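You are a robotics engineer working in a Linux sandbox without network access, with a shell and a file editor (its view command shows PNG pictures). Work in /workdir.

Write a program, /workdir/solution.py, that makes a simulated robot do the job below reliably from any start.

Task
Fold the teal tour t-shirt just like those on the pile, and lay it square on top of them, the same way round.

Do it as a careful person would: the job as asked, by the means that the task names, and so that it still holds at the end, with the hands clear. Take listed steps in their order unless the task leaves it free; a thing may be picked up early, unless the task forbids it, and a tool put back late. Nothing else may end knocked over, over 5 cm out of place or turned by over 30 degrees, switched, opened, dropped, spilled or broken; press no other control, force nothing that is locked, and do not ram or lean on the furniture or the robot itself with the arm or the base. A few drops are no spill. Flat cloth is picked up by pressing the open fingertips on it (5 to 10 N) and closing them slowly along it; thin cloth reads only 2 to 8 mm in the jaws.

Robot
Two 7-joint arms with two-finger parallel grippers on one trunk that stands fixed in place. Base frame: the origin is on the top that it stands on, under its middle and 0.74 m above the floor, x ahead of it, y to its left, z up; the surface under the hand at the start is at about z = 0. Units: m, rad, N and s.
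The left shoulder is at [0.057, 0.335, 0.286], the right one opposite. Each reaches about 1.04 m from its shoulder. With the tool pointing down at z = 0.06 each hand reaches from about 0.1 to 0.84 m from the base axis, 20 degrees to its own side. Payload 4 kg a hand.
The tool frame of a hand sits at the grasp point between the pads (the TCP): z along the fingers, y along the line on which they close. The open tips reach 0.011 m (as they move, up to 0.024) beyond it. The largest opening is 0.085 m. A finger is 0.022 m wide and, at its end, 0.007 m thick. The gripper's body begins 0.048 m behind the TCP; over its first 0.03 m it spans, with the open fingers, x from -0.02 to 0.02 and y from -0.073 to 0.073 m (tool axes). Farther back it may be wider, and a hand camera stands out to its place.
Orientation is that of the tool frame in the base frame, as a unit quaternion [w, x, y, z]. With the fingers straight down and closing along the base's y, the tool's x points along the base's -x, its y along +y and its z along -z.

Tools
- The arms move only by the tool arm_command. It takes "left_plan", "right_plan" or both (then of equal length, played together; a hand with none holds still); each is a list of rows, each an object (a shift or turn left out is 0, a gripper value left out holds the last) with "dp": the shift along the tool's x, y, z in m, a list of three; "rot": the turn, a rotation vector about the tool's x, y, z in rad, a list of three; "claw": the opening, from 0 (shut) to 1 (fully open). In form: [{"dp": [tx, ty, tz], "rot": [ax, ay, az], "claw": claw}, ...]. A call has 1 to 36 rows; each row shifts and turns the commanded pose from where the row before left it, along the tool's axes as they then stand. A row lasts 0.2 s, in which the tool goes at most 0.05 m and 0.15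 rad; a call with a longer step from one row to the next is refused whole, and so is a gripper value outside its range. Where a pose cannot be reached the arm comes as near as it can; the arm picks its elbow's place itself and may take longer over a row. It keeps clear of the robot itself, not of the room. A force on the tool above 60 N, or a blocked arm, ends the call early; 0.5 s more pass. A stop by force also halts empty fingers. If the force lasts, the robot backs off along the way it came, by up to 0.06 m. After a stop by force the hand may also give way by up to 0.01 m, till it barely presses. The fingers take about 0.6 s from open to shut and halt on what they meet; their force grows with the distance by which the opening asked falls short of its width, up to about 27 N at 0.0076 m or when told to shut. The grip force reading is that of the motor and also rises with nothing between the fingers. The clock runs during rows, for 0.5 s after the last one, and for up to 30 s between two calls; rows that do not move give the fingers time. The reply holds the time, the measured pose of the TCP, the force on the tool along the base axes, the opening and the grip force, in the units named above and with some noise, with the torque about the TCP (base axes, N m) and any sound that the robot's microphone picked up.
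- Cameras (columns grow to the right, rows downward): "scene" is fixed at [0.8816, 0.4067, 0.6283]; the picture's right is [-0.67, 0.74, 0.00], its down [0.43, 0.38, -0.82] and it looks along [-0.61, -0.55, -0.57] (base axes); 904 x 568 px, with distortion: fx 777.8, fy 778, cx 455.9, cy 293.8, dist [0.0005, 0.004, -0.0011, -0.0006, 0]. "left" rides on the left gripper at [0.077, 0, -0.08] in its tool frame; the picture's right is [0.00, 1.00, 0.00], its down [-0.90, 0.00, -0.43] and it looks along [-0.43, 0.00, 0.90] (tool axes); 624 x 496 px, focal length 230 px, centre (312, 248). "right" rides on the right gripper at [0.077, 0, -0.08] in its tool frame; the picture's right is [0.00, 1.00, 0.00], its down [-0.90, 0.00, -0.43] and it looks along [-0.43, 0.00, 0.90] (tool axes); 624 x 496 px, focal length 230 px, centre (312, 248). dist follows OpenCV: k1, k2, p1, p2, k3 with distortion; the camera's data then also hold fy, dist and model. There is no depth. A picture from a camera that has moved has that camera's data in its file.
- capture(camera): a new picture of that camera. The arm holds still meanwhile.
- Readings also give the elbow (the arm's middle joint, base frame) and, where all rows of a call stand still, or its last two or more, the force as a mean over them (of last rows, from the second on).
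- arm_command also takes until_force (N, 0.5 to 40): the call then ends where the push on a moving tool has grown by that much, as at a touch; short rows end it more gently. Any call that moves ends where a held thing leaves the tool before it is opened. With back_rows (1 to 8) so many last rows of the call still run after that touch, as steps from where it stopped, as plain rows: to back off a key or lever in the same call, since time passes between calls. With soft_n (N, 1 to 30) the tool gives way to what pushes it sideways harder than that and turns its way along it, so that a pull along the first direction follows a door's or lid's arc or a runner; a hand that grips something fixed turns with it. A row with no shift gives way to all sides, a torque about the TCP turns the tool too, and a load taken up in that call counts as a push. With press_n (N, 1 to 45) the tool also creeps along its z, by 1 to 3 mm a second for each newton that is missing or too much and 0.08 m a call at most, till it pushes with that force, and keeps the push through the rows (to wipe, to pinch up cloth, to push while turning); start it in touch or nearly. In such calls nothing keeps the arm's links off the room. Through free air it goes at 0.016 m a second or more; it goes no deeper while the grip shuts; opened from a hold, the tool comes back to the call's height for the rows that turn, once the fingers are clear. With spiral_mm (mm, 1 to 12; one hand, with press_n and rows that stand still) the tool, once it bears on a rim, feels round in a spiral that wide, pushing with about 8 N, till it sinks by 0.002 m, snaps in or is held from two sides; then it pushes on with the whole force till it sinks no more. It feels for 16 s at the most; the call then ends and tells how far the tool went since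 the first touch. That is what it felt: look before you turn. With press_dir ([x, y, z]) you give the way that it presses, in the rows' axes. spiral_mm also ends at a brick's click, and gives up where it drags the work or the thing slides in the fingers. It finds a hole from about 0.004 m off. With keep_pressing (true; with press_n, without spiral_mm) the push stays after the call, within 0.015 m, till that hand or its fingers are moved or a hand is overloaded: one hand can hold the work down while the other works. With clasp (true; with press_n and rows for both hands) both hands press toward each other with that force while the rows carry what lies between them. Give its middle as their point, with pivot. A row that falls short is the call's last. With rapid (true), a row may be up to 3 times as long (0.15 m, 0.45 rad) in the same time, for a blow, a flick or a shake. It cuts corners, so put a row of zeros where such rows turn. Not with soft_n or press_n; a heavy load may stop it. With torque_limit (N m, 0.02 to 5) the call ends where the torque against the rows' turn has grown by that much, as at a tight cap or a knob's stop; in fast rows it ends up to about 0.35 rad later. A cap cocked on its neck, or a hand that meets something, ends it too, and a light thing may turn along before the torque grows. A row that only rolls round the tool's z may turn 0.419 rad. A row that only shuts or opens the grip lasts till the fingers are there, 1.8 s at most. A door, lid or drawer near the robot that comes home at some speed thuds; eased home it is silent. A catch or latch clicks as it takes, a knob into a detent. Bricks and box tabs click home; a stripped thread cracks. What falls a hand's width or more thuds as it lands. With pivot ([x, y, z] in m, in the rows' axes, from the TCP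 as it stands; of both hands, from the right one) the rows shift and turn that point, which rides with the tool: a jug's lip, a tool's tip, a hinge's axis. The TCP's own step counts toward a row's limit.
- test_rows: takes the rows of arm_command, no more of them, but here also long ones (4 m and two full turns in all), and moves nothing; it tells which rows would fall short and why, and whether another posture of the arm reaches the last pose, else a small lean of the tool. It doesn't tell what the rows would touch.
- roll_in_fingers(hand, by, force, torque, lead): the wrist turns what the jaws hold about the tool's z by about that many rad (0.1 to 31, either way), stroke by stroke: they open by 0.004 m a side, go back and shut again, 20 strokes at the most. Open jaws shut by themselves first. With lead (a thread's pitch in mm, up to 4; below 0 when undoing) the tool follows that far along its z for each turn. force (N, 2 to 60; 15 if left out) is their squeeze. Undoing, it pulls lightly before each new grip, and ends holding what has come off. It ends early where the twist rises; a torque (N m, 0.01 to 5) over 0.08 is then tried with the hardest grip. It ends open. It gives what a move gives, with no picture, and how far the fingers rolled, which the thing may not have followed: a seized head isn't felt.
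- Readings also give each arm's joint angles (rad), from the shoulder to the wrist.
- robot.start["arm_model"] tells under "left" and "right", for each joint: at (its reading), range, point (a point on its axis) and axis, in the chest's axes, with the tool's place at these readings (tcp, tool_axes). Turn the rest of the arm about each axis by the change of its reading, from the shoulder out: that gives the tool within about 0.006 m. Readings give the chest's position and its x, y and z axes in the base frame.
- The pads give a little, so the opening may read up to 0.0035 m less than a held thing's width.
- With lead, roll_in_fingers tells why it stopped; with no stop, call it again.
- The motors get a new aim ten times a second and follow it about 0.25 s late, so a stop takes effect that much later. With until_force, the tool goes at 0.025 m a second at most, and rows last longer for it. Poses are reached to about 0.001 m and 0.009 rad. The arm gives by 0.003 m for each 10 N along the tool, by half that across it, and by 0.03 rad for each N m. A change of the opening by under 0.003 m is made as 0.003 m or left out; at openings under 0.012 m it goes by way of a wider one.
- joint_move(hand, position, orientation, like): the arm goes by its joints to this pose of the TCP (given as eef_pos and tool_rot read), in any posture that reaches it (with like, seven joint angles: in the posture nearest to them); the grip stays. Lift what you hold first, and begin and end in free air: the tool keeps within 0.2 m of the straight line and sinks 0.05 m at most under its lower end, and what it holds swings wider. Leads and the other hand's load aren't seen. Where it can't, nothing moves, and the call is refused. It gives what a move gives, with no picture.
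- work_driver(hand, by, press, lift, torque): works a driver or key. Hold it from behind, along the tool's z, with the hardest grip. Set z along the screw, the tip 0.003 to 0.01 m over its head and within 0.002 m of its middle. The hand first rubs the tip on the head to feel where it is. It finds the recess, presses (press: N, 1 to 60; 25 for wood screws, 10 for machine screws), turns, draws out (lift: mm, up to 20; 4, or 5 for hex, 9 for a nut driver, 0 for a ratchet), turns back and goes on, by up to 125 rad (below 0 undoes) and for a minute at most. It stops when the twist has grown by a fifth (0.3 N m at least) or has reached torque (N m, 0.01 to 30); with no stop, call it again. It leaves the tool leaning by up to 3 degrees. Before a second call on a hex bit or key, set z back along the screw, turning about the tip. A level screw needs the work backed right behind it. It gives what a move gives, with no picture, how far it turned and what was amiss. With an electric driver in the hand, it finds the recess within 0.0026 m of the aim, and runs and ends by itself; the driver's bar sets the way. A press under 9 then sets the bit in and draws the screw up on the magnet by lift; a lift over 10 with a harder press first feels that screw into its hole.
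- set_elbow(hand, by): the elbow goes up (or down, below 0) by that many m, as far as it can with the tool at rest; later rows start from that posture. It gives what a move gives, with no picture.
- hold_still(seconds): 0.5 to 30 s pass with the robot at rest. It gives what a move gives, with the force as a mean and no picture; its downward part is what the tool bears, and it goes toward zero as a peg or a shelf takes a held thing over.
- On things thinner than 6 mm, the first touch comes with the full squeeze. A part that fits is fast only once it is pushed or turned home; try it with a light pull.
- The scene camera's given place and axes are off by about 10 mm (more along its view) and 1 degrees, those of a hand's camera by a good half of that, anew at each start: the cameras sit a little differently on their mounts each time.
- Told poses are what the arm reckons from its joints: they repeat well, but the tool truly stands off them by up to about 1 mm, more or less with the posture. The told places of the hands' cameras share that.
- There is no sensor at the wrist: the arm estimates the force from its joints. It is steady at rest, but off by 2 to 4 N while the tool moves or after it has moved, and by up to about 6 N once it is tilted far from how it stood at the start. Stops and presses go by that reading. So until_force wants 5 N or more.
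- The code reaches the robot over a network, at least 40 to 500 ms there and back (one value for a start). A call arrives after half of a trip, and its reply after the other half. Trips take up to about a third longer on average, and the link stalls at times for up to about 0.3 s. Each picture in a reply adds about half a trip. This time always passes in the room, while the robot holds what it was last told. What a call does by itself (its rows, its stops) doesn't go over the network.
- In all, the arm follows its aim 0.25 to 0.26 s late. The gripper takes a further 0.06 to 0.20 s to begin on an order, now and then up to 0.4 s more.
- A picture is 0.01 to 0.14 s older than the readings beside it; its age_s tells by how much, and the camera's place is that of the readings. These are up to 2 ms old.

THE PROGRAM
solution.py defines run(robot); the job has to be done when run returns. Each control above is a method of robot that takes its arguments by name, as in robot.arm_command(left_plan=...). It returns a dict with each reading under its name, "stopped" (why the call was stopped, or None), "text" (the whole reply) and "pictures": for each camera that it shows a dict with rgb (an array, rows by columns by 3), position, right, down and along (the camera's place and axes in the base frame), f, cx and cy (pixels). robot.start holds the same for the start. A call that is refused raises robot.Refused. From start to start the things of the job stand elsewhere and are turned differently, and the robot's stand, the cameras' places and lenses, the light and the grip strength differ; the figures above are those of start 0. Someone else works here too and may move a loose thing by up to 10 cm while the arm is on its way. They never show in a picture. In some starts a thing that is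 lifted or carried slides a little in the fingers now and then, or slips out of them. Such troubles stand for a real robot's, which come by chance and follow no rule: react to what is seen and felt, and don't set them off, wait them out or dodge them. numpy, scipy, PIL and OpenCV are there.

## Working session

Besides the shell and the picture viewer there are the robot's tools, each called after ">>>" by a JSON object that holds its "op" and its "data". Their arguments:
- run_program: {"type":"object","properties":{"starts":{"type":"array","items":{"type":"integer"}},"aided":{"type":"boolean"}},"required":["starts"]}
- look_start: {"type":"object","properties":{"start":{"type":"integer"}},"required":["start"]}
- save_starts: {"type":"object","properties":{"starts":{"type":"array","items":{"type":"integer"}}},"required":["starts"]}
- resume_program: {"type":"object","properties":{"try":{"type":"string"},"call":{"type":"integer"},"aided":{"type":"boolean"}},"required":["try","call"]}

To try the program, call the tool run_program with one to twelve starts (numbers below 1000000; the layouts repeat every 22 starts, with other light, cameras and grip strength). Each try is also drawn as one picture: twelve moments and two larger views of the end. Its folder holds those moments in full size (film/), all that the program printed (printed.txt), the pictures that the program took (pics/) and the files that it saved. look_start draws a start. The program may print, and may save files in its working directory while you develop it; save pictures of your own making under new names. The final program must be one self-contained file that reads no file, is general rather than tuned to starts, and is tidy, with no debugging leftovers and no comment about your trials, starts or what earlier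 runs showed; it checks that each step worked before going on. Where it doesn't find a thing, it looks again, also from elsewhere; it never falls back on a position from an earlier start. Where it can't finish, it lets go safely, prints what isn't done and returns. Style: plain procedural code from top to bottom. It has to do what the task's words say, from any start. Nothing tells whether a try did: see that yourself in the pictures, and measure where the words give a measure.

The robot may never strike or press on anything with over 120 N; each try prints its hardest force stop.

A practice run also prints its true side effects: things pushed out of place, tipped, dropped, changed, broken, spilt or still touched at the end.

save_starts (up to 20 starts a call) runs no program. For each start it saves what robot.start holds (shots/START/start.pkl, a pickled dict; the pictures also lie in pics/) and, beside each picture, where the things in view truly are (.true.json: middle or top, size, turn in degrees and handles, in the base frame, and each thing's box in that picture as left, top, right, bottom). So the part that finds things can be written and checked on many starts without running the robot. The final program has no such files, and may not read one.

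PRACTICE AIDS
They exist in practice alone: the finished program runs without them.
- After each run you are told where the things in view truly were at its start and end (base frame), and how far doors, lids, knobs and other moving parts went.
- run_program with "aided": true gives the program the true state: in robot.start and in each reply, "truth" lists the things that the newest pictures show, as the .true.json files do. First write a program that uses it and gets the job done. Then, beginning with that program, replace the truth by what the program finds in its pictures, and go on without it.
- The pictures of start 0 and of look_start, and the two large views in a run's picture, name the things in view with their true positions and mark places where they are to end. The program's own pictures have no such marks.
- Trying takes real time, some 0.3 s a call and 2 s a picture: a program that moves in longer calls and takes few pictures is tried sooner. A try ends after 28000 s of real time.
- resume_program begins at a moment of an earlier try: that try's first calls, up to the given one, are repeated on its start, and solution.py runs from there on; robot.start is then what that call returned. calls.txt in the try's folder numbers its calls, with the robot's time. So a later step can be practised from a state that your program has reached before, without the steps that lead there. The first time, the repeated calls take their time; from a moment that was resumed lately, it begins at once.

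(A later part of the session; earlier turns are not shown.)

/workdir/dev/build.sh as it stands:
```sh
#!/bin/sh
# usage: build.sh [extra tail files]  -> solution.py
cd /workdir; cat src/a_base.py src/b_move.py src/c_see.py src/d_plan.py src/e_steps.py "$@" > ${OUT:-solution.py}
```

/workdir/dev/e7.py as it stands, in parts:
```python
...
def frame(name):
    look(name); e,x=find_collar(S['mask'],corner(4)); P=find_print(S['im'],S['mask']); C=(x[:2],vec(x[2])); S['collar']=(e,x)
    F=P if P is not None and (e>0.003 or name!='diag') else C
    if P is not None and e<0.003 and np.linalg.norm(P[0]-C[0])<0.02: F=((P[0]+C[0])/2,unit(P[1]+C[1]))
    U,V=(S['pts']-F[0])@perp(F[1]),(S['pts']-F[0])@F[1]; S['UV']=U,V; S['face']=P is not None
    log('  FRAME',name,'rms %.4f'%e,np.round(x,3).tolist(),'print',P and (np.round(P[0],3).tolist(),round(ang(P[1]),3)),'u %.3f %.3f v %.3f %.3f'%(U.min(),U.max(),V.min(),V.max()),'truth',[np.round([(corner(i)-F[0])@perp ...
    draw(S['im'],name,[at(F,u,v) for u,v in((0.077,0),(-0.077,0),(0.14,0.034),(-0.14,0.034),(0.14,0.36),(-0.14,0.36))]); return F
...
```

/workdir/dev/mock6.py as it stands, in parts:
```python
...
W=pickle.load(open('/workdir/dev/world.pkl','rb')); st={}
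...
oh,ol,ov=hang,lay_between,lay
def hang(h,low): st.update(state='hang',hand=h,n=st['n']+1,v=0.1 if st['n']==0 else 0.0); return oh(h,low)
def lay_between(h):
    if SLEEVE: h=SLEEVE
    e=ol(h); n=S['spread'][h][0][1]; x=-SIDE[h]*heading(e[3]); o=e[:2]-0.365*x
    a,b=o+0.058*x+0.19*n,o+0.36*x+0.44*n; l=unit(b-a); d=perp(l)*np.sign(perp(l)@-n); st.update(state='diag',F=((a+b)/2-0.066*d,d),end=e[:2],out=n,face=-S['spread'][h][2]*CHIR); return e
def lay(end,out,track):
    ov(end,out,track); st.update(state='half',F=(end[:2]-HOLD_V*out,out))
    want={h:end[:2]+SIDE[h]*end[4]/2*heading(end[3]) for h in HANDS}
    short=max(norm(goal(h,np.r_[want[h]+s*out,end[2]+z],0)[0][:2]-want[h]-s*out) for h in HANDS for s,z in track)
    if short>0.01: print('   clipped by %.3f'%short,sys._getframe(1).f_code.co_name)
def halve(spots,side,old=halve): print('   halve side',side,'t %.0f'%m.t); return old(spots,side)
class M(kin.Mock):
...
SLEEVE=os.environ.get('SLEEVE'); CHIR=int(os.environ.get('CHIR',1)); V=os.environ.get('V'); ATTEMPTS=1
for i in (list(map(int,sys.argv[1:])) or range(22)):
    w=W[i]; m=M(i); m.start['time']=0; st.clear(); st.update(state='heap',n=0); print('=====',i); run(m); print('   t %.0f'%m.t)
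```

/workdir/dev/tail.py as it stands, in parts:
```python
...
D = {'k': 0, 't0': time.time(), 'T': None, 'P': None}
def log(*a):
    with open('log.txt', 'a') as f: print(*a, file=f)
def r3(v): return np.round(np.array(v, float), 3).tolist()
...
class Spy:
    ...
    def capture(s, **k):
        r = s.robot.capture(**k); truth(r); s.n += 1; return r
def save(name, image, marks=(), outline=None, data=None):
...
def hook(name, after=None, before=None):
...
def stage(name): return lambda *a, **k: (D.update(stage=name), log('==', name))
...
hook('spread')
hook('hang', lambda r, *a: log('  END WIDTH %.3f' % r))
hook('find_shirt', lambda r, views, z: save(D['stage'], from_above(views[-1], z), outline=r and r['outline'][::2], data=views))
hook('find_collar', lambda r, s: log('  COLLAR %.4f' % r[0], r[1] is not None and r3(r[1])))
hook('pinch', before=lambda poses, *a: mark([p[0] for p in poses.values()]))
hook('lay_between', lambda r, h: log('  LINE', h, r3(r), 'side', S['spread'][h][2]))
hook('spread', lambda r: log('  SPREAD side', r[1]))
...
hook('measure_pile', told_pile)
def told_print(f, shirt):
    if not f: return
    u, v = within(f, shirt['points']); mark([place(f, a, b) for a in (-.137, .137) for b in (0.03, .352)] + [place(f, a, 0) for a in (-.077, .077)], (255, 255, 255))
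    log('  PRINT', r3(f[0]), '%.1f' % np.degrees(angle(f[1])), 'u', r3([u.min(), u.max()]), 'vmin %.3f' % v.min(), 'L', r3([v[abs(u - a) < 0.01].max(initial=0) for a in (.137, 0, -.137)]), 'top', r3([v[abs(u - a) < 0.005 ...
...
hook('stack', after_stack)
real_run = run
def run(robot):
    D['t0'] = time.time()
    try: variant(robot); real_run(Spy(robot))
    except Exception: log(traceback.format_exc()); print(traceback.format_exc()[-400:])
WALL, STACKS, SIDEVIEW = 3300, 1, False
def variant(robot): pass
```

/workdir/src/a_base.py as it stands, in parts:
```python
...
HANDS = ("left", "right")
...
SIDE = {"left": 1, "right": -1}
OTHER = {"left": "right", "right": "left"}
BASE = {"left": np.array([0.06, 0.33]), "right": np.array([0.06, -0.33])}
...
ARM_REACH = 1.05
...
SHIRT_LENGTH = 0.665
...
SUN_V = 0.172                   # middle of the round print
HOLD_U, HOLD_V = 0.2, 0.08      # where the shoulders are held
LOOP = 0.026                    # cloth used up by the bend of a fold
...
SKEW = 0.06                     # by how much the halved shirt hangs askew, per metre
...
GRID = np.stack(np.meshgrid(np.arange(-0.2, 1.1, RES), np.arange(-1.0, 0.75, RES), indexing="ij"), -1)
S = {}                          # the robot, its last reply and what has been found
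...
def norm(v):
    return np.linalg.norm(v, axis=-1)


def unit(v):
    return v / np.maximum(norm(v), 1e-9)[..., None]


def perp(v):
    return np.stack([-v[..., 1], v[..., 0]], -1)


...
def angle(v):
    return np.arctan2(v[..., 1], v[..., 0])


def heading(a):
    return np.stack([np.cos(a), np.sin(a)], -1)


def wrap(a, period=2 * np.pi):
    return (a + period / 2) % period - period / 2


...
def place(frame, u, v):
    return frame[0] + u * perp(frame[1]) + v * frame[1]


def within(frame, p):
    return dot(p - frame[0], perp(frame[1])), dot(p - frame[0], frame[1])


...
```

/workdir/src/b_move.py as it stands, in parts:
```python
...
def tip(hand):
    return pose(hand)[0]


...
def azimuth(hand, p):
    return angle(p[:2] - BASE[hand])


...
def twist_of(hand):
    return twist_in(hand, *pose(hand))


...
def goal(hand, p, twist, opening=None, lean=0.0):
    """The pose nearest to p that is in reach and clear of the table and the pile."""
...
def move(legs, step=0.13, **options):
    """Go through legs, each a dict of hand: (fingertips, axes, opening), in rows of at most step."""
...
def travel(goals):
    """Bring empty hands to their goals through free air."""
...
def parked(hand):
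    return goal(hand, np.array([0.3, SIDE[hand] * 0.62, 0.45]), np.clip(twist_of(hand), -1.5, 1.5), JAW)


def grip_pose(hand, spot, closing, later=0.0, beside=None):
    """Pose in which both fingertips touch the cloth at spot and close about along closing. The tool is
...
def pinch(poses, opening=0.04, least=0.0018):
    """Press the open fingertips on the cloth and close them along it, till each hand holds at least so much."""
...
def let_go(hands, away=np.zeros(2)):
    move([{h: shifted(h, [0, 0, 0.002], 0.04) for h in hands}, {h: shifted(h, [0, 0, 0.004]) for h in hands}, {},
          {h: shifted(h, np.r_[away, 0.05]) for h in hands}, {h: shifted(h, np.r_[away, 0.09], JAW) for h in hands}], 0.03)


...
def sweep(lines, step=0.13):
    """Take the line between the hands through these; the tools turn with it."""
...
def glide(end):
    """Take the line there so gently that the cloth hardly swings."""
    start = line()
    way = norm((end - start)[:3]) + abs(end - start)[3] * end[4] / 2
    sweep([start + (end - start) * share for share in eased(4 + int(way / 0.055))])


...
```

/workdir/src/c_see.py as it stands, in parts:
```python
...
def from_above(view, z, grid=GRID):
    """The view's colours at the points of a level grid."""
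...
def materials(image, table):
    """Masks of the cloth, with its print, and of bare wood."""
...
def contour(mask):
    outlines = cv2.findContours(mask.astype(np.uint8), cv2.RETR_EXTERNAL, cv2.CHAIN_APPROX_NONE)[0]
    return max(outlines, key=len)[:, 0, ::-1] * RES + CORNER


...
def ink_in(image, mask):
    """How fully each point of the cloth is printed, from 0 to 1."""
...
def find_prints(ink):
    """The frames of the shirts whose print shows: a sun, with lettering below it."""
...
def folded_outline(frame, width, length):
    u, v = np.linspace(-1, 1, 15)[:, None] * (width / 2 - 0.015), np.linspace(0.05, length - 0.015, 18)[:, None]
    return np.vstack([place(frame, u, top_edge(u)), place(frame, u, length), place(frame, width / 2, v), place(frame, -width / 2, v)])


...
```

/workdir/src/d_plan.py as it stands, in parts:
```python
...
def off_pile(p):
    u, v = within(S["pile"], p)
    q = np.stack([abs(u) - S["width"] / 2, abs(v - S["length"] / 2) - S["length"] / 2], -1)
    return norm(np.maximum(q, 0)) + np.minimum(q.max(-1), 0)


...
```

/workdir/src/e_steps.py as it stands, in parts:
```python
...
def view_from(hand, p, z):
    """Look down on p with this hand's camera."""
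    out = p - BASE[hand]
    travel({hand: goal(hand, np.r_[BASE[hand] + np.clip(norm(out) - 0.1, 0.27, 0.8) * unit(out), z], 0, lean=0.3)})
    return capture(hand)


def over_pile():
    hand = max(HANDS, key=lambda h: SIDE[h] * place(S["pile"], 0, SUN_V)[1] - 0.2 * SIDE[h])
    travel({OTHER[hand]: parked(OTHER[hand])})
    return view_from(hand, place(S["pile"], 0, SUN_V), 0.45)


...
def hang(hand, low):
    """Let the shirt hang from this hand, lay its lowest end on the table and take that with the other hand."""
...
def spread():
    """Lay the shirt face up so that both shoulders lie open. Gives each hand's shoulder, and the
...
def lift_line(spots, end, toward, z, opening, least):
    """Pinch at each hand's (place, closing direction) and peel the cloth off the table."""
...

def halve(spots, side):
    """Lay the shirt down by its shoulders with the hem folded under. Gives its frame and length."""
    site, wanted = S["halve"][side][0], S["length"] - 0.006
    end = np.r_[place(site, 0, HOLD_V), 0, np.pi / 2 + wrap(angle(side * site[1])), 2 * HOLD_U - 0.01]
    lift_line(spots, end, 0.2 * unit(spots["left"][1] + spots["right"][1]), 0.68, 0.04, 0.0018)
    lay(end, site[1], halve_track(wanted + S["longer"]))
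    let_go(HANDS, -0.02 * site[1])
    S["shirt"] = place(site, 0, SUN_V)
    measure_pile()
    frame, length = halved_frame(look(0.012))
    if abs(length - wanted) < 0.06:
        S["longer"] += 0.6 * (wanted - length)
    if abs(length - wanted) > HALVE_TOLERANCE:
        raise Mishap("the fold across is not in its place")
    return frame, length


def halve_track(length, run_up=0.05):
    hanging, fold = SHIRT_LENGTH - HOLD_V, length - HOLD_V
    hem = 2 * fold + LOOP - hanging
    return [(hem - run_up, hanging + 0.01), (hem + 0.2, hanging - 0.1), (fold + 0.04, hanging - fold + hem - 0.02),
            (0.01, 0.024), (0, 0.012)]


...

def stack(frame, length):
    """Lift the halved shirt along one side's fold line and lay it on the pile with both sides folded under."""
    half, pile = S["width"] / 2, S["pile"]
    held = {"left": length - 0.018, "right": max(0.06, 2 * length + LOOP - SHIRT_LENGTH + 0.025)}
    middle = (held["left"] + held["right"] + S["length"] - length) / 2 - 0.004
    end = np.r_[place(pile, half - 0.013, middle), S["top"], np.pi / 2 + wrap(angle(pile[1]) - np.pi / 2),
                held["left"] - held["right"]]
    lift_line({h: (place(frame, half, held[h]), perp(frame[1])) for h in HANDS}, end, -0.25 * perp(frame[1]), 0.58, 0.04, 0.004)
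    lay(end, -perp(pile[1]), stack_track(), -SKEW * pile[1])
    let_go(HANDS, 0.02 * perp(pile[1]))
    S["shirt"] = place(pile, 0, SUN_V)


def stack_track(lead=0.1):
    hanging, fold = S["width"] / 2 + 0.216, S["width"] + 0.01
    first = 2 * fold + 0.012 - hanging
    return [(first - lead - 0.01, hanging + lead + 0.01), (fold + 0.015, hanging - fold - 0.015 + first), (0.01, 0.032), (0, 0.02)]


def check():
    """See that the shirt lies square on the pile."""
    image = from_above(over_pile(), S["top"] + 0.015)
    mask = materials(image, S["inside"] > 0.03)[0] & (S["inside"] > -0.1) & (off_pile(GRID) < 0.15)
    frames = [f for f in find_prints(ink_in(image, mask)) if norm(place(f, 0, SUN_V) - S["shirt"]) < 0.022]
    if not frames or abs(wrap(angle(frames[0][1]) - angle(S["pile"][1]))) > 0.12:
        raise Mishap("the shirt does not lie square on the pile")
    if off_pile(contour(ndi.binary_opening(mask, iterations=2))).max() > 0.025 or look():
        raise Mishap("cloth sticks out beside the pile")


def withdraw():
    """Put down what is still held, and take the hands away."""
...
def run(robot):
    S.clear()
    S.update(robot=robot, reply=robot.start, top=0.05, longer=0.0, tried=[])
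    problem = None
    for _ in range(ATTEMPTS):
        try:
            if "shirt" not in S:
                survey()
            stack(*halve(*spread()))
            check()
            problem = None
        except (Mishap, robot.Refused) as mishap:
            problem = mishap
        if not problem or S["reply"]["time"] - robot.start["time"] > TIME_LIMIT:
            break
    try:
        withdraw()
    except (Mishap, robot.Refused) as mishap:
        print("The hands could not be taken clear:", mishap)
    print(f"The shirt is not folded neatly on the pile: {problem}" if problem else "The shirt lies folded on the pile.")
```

```bash
cd /workdir && python3 - <<'E'
s=open('src/e_steps.py').read()
a=s.index('def stack(frame'); b=s.index('def stack_track(')
s=s[:a]+'''def stack(frame, length):
    """Lift the halved shirt along one side's fold line and lay it on the pile with both sides folded under.
    Where the left arm falls short, it is laid nearer; gives the way that it still has to go."""
    half, pile = S["width"] / 2, S["pile"]
    held = {"left": length - 0.018, "right": max(0.06, 2 * length + LOOP - SHIRT_LENGTH + 0.025)}
    middle = (held["left"] + held["right"] + S["length"] - length) / 2 - 0.004
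    far = place(pile, -half, S["length"] - 0.03) - BASE["left"]
    short = unit(far) * (norm(far) - ARM_REACH - 0.015) * (norm(far) > ARM_REACH + 0.04)
    end = np.r_[place(pile, half - 0.013, middle) - short, S["top"], np.pi / 2 + wrap(angle(pile[1]) - np.pi / 2),
                held["left"] - held["right"]]
    lift_line({h: (place(frame, half, held[h]), perp(frame[1])) for h in HANDS}, end, -0.25 * perp(frame[1]), 0.58, 0.04, 0.004)
    lay(end, -perp(pile[1]), stack_track(), -SKEW * pile[1])
    let_go(HANDS, 0.02 * perp(pile[1]))
    S["shirt"] = place(pile, 0, SUN_V)
    return short


def drag(middle, way):
    """Pull the folded shirt, whose middle is there, along the pile by its leading edge."""
    u, v = within((0, S["pile"][1]), unit(way))
    spot = middle + unit(way) * min((S["width"] / 2 - 0.02) / abs(u), (S["length"] / 2 - 0.025) / abs(v))
    hand = min(HANDS, key=lambda h: norm(spot - BASE[h]))
    travel({OTHER[hand]: parked(OTHER[hand])})
    pinch({hand: grip_pose(hand, np.r_[spot, S["top"] + 0.005], way)}, 0.04, 0.003)
    start, twist = tip(hand) + [0, 0, 0.015], twist_of(hand) + azimuth(hand, tip(hand))
    steps = [start + np.r_[way * share, 0] for share in np.linspace(0, 1, 6)]
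    move([{hand: goal(hand, p, twist - azimuth(hand, p))} for p in steps], 0.015)
    let_go([hand])


'''+s[b:]
s=s.replace("    lay(end, site[1], halve_track(wanted + S[\"longer\"]))","    lay(end, site[1], halve_track(wanted + S[\"longer\"]), SKEW * perp(site[1]))")
s=s.replace('''            stack(*halve(*spread()))
''','''            short = stack(*halve(*spread()))
            if short.any():
                drag(place(S["pile"], 0, S["length"] / 2) - short, short)
''')
open('src/e_steps.py','w').write(s)

s=open('dev/tail.py').read()
s=s.replace("hook('hang', lambda r, *a: log('  END WIDTH %.3f' % r))\n","")
s=s.replace("lambda r, s: log('  COLLAR","lambda r, s, *a: log('  COLLAR")
s=s.replace("hook('lay_between', lambda r, h: log('  LINE', h, r3(r), 'side', S['spread'][h][2]))","hook('lay_between', lambda r, h, u: log('  LINE', h, u, r3(r), 'held', D.get('held')))\nhook('lay_between', before=lambda *a: D.update(held=D['T'] and ['%s %.2f' % (['h0', 'h1', 'u0', 'u1'][d.argmin()], d.min()) for d in [norm(np.array(D['T']['own_corners']) - tip(h)) for h in HANDS]]))")
a=s.index("def told_print"); b=s.index("real_run = run")
s=s[:a]+'''def in_frame(F):
    T = D['T']
    if not T: return ''
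    C = np.array(sorted((r3(within(F, np.array(p[:2]))) for p in T['corners']), key=lambda p: (p[1] > 0.2, p[0])))
    return 'corners %s hem %s sleeves %s neck %s top %.3f open %.2f' % (C.tolist(), *[sorted(r3(within(F, np.array(p[:2]))) for p in Q) for Q in (T['own_corners'][:2], T['own_corners'][2:], [T['neck']])], T['top_z'], T['lies_open'])
hook('halved_frame', lambda r, s: log('  HALVED L %.3f' % r[1], 'top', r3([within(r[0], s['points'])[1][abs(within(r[0], s['points'])[0] - a) < 0.005].min(initial=1) for a in (-.2, -.137, -.077, 0, .077, .137, .2)]), in_frame(r[0])))
def result(name):
    view = over_pile(); image = from_above(view, S['top'] + 0.015); extra = [view] + ([view_from('right', S['shirt'] + d, 0.3) for d in SIDEVIEW])
    save(name, image, outline=folded_outline(S['pile'], S['width'], S['length']), data=extra)
    mask = materials(image, S['inside'] > 0.03)[0] & (S['inside'] > -0.1) & (off_pile(GRID) < 0.15)
    for f in find_prints(ink_in(image, mask)): log('  RESULT sun', r3(within(S['pile'], place(f, 0, SUN_V))), 'turn %.1f' % np.degrees(wrap(angle(f[1]) - angle(S['pile'][1]))))
    log('  RESULT', name, 'out %.3f' % off_pile(contour(ndi.binary_opening(mask, iterations=2))).max(), in_frame(S['pile']))
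def after_stack(r, *a):
    log('  SHORT', r3(within((0, S['pile'][1]), r))); result('stacked')
    D['stacks'] = D.get('stacks', 0) + 1
    if D['stacks'] >= STACKS: globals()['TIME_LIMIT'] = 0
hook('stack', after_stack)
hook('drag', lambda r, *a: result('tidy'), stage('drag'))
'''+s[b:]
s=s.replace("WALL, STACKS, SIDEVIEW = 3300, 1, False","WALL, STACKS, SIDEVIEW = 3300, 1, []")
open('dev/tail.py','w').write(s)

s=open('dev/mock6.py').read()
a=s.index("def hang(h,low)"); b=s.index("def halve(spots")
s=s[:a]+'''def hang(h,low): st.update(state='hang',hand=h,n=st['n']+1,v=0.1 if st['n']==0 else 0.0); return oh(h,low)
def lay_between(h,u):
    f=ol(h,u); n=f[1]; x=u*perp(n); o=f[0]-0.365*x; st['lays']=st.get('lays',0)+1; print('   lay',h,u)
    a,b=o+0.058*x+0.135*n,o+0.36*x+0.385*n; l=unit(b-a); d=perp(l)*np.sign(perp(l)@-n); st.update(state='diag',F=((a+b)/2-0.066*d,d),end=f[0],out=n,face=CHIR if st['lays']==1 else 1); return f
def lay(end,out,track,*a):
    ov(end,out,track,*a); st.update(state='half',F=(end[:2]-HOLD_V*out,out))
    want={h:end[:2]+SIDE[h]*end[4]/2*heading(end[3]) for h in HANDS}
    short=max(norm(goal(h,np.r_[want[h]+s*out,end[2]+z],0)[0][:2]-want[h]-s*out) for h in HANDS for s,z in track)
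    if short>0.01: print('   clipped by %.3f'%short,sys._getframe(1).f_code.co_name)
def halved_frame(s): return st['F'],0.35
'''+s[b:]
open('dev/mock6.py','w').write(s)
E
cat > dev/x16.py <<'E'
TIME_LIMIT, HALVE_TOLERANCE, WALL = 330, 0.04, 3000
import sys
plain_lay = lay
def lay(end, outward, track, drift=np.zeros(2)):
    who = D['stage']
    if who == 'halve' and not D.get('tried_halve'):
        D['tried_halve'] = 1
        F = (end[:2] - HOLD_V * outward, outward); L = S['length'] - 0.006; t0 = halve_track(L)
        for name, t, d in (('run0', halve_track(L, 0.0), 0 * drift), ('run12', halve_track(L, 0.12), drift), ('straight', t0[:1] + t0[2:], drift)):
            plain_lay(end, outward, t, d); log('  VARIANT halve', name, in_frame(F))
            glide(end + np.r_[0.2 * outward, 0.68, 0, 0])
        plain_lay(end, outward, track, drift); log('  VARIANT halve final', in_frame(F))
    elif who == 'stack':
        F = S['pile']
        for name, t, d in (('nodrift', track, 0 * drift), ('lead5', stack_track(0.05), drift)):
            plain_lay(end, outward, t, d); log('  VARIANT stack', name, in_frame(F))
            glide(end + np.r_[0.15 * outward, 0.52, 0, 0])
        mid = (0.1, 0.032 + (track[1][1] - 0.032) * 0.09 / (track[1][0] - 0.01))
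        plain_lay(end, outward, track[:2] + [mid], drift); log('  VARIANT stack mid', in_frame(F))
        views = [capture(h) for h in HANDS]; save('mid', from_above(views[0], S['top'] + 0.015), data=views)
        sweep([end + np.r_[s * outward + z * drift, z, 0, 0] for s, z in ((0.07, mid[1] * 0.75), (0.04, mid[1] * 0.5), (0.01, 0.032), (0, 0.02))], 0.06); log('  VARIANT stack final', in_frame(F))
    else:
        plain_lay(end, outward, track, drift)
def check():
    if D.get('stage') == 'drag': return
    m = place(S['pile'], 0, S['length'] / 2); way = 0.03 * unit(place(S['pile'], -0.137, S['length']) - m)
    drag(m, way); drag(m + way, -0.03 * unit(S['pile'][1] + 0.01 * perp(S['pile'][1])))
E
python3 dev/mock6.py 2>&1 | cut -c1-200
```

```text
===== 0
   lay left 1
   halve side 1 t 151
   clipped by 0.056 stack
The shirt lies folded on the pile.
   t 256
===== 1
   !!!!  {'left': array([0.009, 0.029]), 'right': array([0., 0.])} gap 0.59 low 0.39 post 0.33
        in let_go<lay_between<lay_between<spread [[0.72, 0.03, 0.18], [0.53, -0.68, 0.18]] 
   lay left 1
   halve side 1 t 151
   clipped by 0.043 stack
The shirt lies folded on the pile.
   t 257
===== 2
   lay left 1
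   halve side 1 t 156
   clipped by 0.062 halve
The shirt lies folded on the pile.
   t 262
===== 3
   lay right 1
   halve side -1 t 156
The shirt lies folded on the pile.
   t 258
===== 4
   !!!!  {'left': array([0.009, 0.029]), 'right': array([0., 0.])} gap 0.61 low 0.39 post 0.33
        in let_go<lay_between<lay_between<spread [[0.74, 0.04, 0.18], [0.59, -0.68, 0.18]] 
   lay left 1
   halve side 1 t 152
   clipped by 0.067 stack
The shirt lies folded on the pile.
   t 257
===== 5
   !!!!  {'left': array([0., 0.]), 'right': array([0.004, 0.011])} gap 0.34 low 0.62 post 0.20
        in lay_between<lay_between<spread [[0.32, -0.16, 0.57], [0.2, -0.89, 0.57]] 
   !!!!  {'left': array([0.006, 0.02 ]), 'right': array([0.004, 0.015])} gap 0.48 low 0.39 post 0.28
        in let_go<lay_between<lay_between<spread [[0.59, -0.22, 0.18], [0.47, -0.94, 0.18]] 
   lay left 1
   halve side 1 t 159
   !!!!  {'left': array([0., 0.]), 'right': array([0., 0.])} gap 0.23 low 0.61 post 0.10
        in sweep<glide<lay<lay [[0.1, -0.08, 0.65], [0.24, -0.44, 0.65]] 
   !!!!  {'left': array([0., 0.]), 'right': array([0., 0.])} gap 0.21 low 0.34 post 0.10
        in sweep<lay<lay<halve [[0.16, -0.04, 0.04], [0.26, -0.42, 0.04]] 
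   clipped by 0.055 halve
   clipped by 0.027 stack
The shirt lies folded on the pile.
   t 265
===== 6
   lay right 1
   halve side -1 t 154
The shirt lies folded on the pile.
   t 254
===== 7
   !!!!  {'left': array([0.008, 0.029]), 'right': array([0., 0.])} gap 0.57 low 0.38 post 0.32
        in let_go<lay_between<lay_between<spread [[0.75, -0.06, 0.18], [0.46, -0.73, 0.18]] 
   lay left 1
   halve side 1 t 152
   clipped by 0.055 stack
The shirt lies folded on the pile.
   t 275
===== 8
   !!!!  {'left': array([0.007, 0.023]), 'right': array([0., 0.])} gap 0.57 low 0.39 post 0.32
        in let_go<lay_between<lay_between<spread [[0.68, -0.03, 0.18], [0.4, -0.71, 0.18]] 
   lay left 1
   halve side 1 t 154
   clipped by 0.058 halve
The shirt lies folded on the pile.
   t 254
===== 9
   lay right 1
   halve side -1 t 153
The shirt lies folded on the pile.
   t 257
===== 10
   lay left 1
   halve side 1 t 155
The shirt lies folded on the pile.
   t 259
===== 11
   lay left 1
   halve side 1 t 158
   !!!!  {'left': array([0.   , 0.001]), 'right': array([0., 0.])} gap 0.31 low 0.67 post 0.09
        in sweep<glide<lay<lay [[0.1, -0.11, 0.65], [0.21, -0.48, 0.65]] 
   !!!!  {'left': array([0., 0.]), 'right': array([0., 0.])} gap 0.29 low 0.34 post 0.09
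        in sweep<lay<lay<halve [[0.16, -0.07, 0.04], [0.24, -0.45, 0.04]] 
   clipped by 0.046 halve
The shirt lies folded on the pile.
   t 259
===== 12
   lay right 1
   halve side -1 t 156
The shirt lies folded on the pile.
   t 256
===== 13
   !!!!  {'left': array([0.009, 0.03 ]), 'right': array([0., 0.])} gap 0.59 low 0.39 post 0.32
        in let_go<lay_between<lay_between<spread [[0.69, -0.01, 0.18], [0.42, -0.69, 0.18]] 
   lay left 1
   halve side 1 t 153
The shirt lies folded on the pile.
   t 260
===== 14
   clipped by 0.011 lay_between
   lay left 1
   clipped by 0.011 lay_between
   lay left 1
   clipped by 0.011 lay_between
   lay left 1
   clipped by 0.011 lay_between
   lay left 1
   halve side 1 t 335
   clipped by 0.067 halve
The shirt lies folded on the pile.
   t 442
===== 15
   !!!!  {'left': array([0., 0.]), 'right': array([0.004, 0.011])} gap 0.34 low 0.61 post 0.21
        in lay_between<lay_between<spread [[0.33, -0.15, 0.57], [0.3, -0.88, 0.57]] 
   !!!!  {'left': array([0.005, 0.018]), 'right': array([0.004, 0.015])} gap 0.48 low 0.39 post 0.29
        in let_go<lay_between<lay_between<spread [[0.61, -0.17, 0.18], [0.58, -0.9, 0.18]] 
   lay left 1
   halve side 1 t 159
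   clipped by 0.014 halve
   clipped by 0.052 stack
The shirt lies folded on the pile.
   t 281
===== 16
   !!!!  {'left': array([0.009, 0.029]), 'right': array([0., 0.])} gap 0.57 low 0.39 post 0.33
        in let_go<lay_between<lay_between<spread [[0.72, -0.0, 0.18], [0.47, -0.7, 0.18]] 
   lay left 1
   halve side 1 t 155
The shirt lies folded on the pile.
   t 261
===== 17
   !!!!  {'left': array([0., 0.]), 'right': array([0.005, 0.019])} gap 0.53 low 0.39 post 0.31
        in let_go<lay_between<lay_between<spread [[0.55, 0.07, 0.18], [0.76, -0.63, 0.18]] 
   lay left 1
   halve side 1 t 157
   clipped by 0.055 stack
The shirt lies folded on the pile.
   t 277
===== 18
   !!!!  {'left': array([0.008, 0.028]), 'right': array([0., 0.])} gap 0.60 low 0.39 post 0.33
        in let_go<lay_between<lay_between<spread [[0.73, 0.04, 0.18], [0.55, -0.68, 0.18]] 
   lay left 1
   halve side 1 t 152
   clipped by 0.011 stack
The shirt lies folded on the pile.
   t 258
===== 19
   lay right 1
   halve side -1 t 153
The shirt lies folded on the pile.
   t 252
===== 20
   !!!!  {'left': array([0.005, 0.017]), 'right': array([0.005, 0.018])} gap 0.51 low 0.39 post 0.31
        in let_go<lay_between<lay_between<spread [[0.64, -0.09, 0.18], [0.67, -0.81, 0.18]] 
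   lay left 1
   halve side 1 t 158
   clipped by 0.055 stack
The shirt lies folded on the pile.
   t 280
===== 21
   lay left 1
   halve side 1 t 157
   clipped by 0.054 stack
The shirt lies folded on the pile.
   t 283
```

```bash
cd /workdir && dev/build.sh dev/tail.py dev/x16.py && python3 -c "import ast;ast.parse(open('solution.py').read())" && python3 -m pyflakes solution.py 2>/dev/null | head; cat dev/mockrun.py | head -20
```

```text
import sys,os; sys.path[:0]=['/workdir','/workdir/dev']
os.makedirs('/tmp/m',exist_ok=True); os.chdir('/tmp/m')
import kin, solution as s, numpy as np
def look(name):
    s.path({h:([0.42,-0.08+s.SIDE[h]*0.2,0.55],0,1,0.2) for h in s.HANDS},rapid=True,tag='look'); print('  look',name,'t=%.0f'%m.t)
    T=s.S['T']
    if name=='heap': s.S['pts']=np.array([[0.6,-0.4]]); return
    if name in('first','far','h') and abs(last[0][1])>0.2 : oc=[[0.42,0.25,0],[0.5,-0.15,0],[0.48,-0.42,0],[0.5,-0.25,0]]
    elif name=='first': oc=[[0.7,-0.03,0],[0.68,-0.17,0],[0.45,-0.2,0],[0.45,0,0]]
    elif name=='diag': oc=[[0.28,0.28,0],[0.5,0,0],[0.28,-0.42,0],[0.72,0.05,0]]
    else: oc=[[0.22,0.14,0],[0.22,-0.28,0],[0.7,-0.38,0],[0.7,0.25,0]]
    T['own_corners']=oc; s.S['pts']=np.array(oc)[:,:2]; T['centre']=list(np.mean(oc,0))
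s.look=look; last=[[0,0]]; ol=s.lay1
def lay1(h,a,b,**k): last[0]=b; ol(h,a,b,**k)
s.lay1=lay1; on=s.note
def note(r,tag=''):
    if m.flag: print('     in',tag,[r[h+'_joint angles'] for h in s.HANDS]); m.flag=False
    return on(r,tag)
s.note=note
for i in sys.argv[1:]:
```

```bash
cd /workdir && cat > dev/mock7.py <<'E'
# runs the dev tail + an experiment file on the kinematic mock, to catch errors:  mock7.py x16 layout
import sys,os
x,lay_no=sys.argv[1],int(sys.argv[2]); src=open('/workdir/dev/mock6.py').read(); exec(src[:src.index('for i in (list(map')])
os.makedirs('/tmp/m',exist_ok=True); os.chdir('/tmp/m'); open('log.txt','w').close()
img=np.ones(GRID.shape[:2]+(3,),np.float32)*100; from_above=lambda *a:img; materials=lambda *a:(off_pile(GRID)<0,GRID[...,0]>9); find_prints=lambda ink:[S['pile']]
exec(open('/workdir/dev/tail.py').read()); exec(open('/workdir/dev/%s.py'%x).read())
w=W[lay_no]; m=M(lay_no); m.start['time']=0; st.update(state='heap',n=0); D['T']=dict(w['heap'],lies_open=0.1); run(m)
print(''.join(l for l in open('log.txt') if not l.startswith('     Q') and not l[0].isdigit() and 'SAVE' not in l)[-3500:])
E
python3 dev/mock7.py x16 0 | cut -c1-200; python3 dev/mock7.py x16 20 | tail -12 | cut -c1-200
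```

```text
   lay left 1
   halve side 1 t 151
   !!!!  {'left': array([0., 0.]), 'right': array([0., 0.])} gap 0.39 low 0.68 post 0.10
        in move<sweep<glide<lay [[0.07, 0.03, 0.65], [0.37, -0.23, 0.65]] 
   !!!!  {'left': array([0., 0.]), 'right': array([0., 0.])} gap 0.36 low 0.35 post 0.10
        in move<sweep<lay<lay [[0.19, 0.11, 0.04], [0.5, -0.13, 0.04]] 
   clipped by 0.056 lay
   clipped by 0.056 lay
   clipped by 0.056 lay
The shirt lies folded on the pile.
   PILE [0.694, -0.292, 0.049] 118.0
== survey
  PILEFIT [0.694, -0.292] 118.0 [0.274, 0.351, 0.055] margins [0.074, 0.08, 0.058, 0.039, 0.019, 0.056, 0.046, 0.039]
== pick_up
== hang
== hang
== lay_between
  LINE left 1 [[0.595, -0.282], [-0.977, 0.213]] held ['u1 0.17', 'h0 0.47']
  COLLAR 0.0004 [0.331, -0.021, -0.906, 0.476, 0.484, 0.992]
  SPREAD side 1
== halve
  VARIANT halve run0 corners [[-0.299, 0.175], [-0.154, 0.037], [-0.065, 0.189], [-0.176, 0.321]] hem [[-0.167, 0.179], [-0.151, 0.042]] sleeves [[-0.268, 0.1], [-0.112, 0.105]] neck [[-0.183, 0.32]] 
  VARIANT halve run12 corners [[-0.299, 0.175], [-0.154, 0.037], [-0.065, 0.189], [-0.176, 0.321]] hem [[-0.167, 0.179], [-0.151, 0.042]] sleeves [[-0.268, 0.1], [-0.112, 0.105]] neck [[-0.183, 0.32]]
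  VARIANT halve straight corners [[-0.299, 0.175], [-0.154, 0.037], [-0.065, 0.189], [-0.176, 0.321]] hem [[-0.167, 0.179], [-0.151, 0.042]] sleeves [[-0.268, 0.1], [-0.112, 0.105]] neck [[-0.183, 0.3
  VARIANT halve final corners [[-0.299, 0.175], [-0.154, 0.037], [-0.065, 0.189], [-0.176, 0.321]] hem [[-0.167, 0.179], [-0.151, 0.042]] sleeves [[-0.268, 0.1], [-0.112, 0.105]] neck [[-0.183, 0.32]]
  PILEFIT [0.694, -0.292] 118.0 [0.274, 0.351, 0.055] margins [0.074, 0.08, 0.058, 0.039, 0.019, 0.056, 0.046, 0.039]
  HALVED L 0.350 top [0.062, 0.029, -0.001, 0.021, -0.001, 0.029, 0.062] corners [[-0.299, 0.175], [-0.154, 0.037], [-0.065, 0.189], [-0.176, 0.321]] hem [[-0.167, 0.179], [-0.151, 0.042]] sleeves [[-
== stack
  VARIANT stack nodrift corners [[0.257, 0.025], [0.399, 0.127], [0.181, 0.21], [0.353, 0.293]] hem [[0.26, 0.028], [0.303, 0.159]] sleeves [[0.178, 0.129], [0.323, 0.069]] neck [[0.346, 0.295]] top 0
  VARIANT stack lead5 corners [[0.257, 0.025], [0.399, 0.127], [0.181, 0.21], [0.353, 0.293]] hem [[0.26, 0.028], [0.303, 0.159]] sleeves [[0.178, 0.129], [0.323, 0.069]] neck [[0.346, 0.295]] top 0.1
  VARIANT stack mid corners [[0.257, 0.025], [0.399, 0.127], [0.181, 0.21], [0.353, 0.293]] hem [[0.26, 0.028], [0.303, 0.159]] sleeves [[0.178, 0.129], [0.323, 0.069]] neck [[0.346, 0.295]] top 0.141
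  VARIANT stack final corners [[0.257, 0.025], [0.399, 0.127], [0.181, 0.21], [0.353, 0.293]] hem [[0.26, 0.028], [0.303, 0.159]] sleeves [[0.178, 0.129], [0.323, 0.069]] neck [[0.346, 0.295]] top 0.1
  SHORT [0.0, 0.0]
  RESULT sun [-0.0, 0.172] turn 0.0
  RESULT stacked out -0.000 corners [[0.257, 0.025], [0.399, 0.127], [0.181, 0.21], [0.353, 0.293]] hem [[0.26, 0.028], [0.303, 0.159]] sleeves [[0.178, 0.129], [0.323, 0.069]] neck [[0.346, 0.295]] t
== drag
  RESULT sun [-0.0, 0.172] turn 0.0
  RESULT tidy out -0.000 corners [[0.257, 0.025], [0.399, 0.127], [0.181, 0.21], [0.353, 0.293]] hem [[0.26, 0.028], [0.303, 0.159]] sleeves [[0.178, 0.129], [0.323, 0.069]] neck [[0.346, 0.295]] top 
== drag
  RESULT sun [-0.0, 0.172] turn 0.0
  RESULT tidy out -0.000 corners [[0.257, 0.025], [0.399, 0.127], [0.181, 0.21], [0.353, 0.293]] hem [[0.26, 0.028], [0.303, 0.159]] sleeves [[0.178, 0.129], [0.323, 0.069]] neck [[0.346, 0.295]] top 

== stack
  VARIANT stack nodrift corners [[0.209, 0.131], [0.305, -0.044], [0.432, 0.06], [0.371, 0.231]] hem [[0.308, -0.042], [0.336, 0.093]] sleeves [[0.215, 0.051], [0.366, 0.006]] neck [[0.364, 0.233]] to
  VARIANT stack lead5 corners [[0.209, 0.131], [0.305, -0.044], [0.432, 0.06], [0.371, 0.231]] hem [[0.308, -0.042], [0.336, 0.093]] sleeves [[0.215, 0.051], [0.366, 0.006]] neck [[0.364, 0.233]] top 
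  VARIANT stack mid corners [[0.209, 0.131], [0.305, -0.044], [0.432, 0.06], [0.371, 0.231]] hem [[0.308, -0.042], [0.336, 0.093]] sleeves [[0.215, 0.051], [0.366, 0.006]] neck [[0.364, 0.233]] top 0.
  VARIANT stack final corners [[0.209, 0.131], [0.305, -0.044], [0.432, 0.06], [0.371, 0.231]] hem [[0.308, -0.042], [0.336, 0.093]] sleeves [[0.215, 0.051], [0.366, 0.006]] neck [[0.364, 0.233]] top 
  SHORT [-0.147, 0.027]
  RESULT sun [0.0, 0.172] turn 0.0
  RESULT stacked out -0.000 corners [[0.209, 0.131], [0.305, -0.044], [0.432, 0.06], [0.371, 0.231]] hem [[0.308, -0.042], [0.336, 0.093]] sleeves [[0.215, 0.051], [0.366, 0.006]] neck [[0.364, 0.233]
== drag
  RESULT sun [0.0, 0.172] turn 0.0
  RESULT tidy out -0.000 corners [[0.209, 0.131], [0.305, -0.044], [0.432, 0.06], [0.371, 0.231]] hem [[0.308, -0.042], [0.336, 0.093]] sleeves [[0.215, 0.051], [0.366, 0.006]] neck [[0.364, 0.233]] t
```

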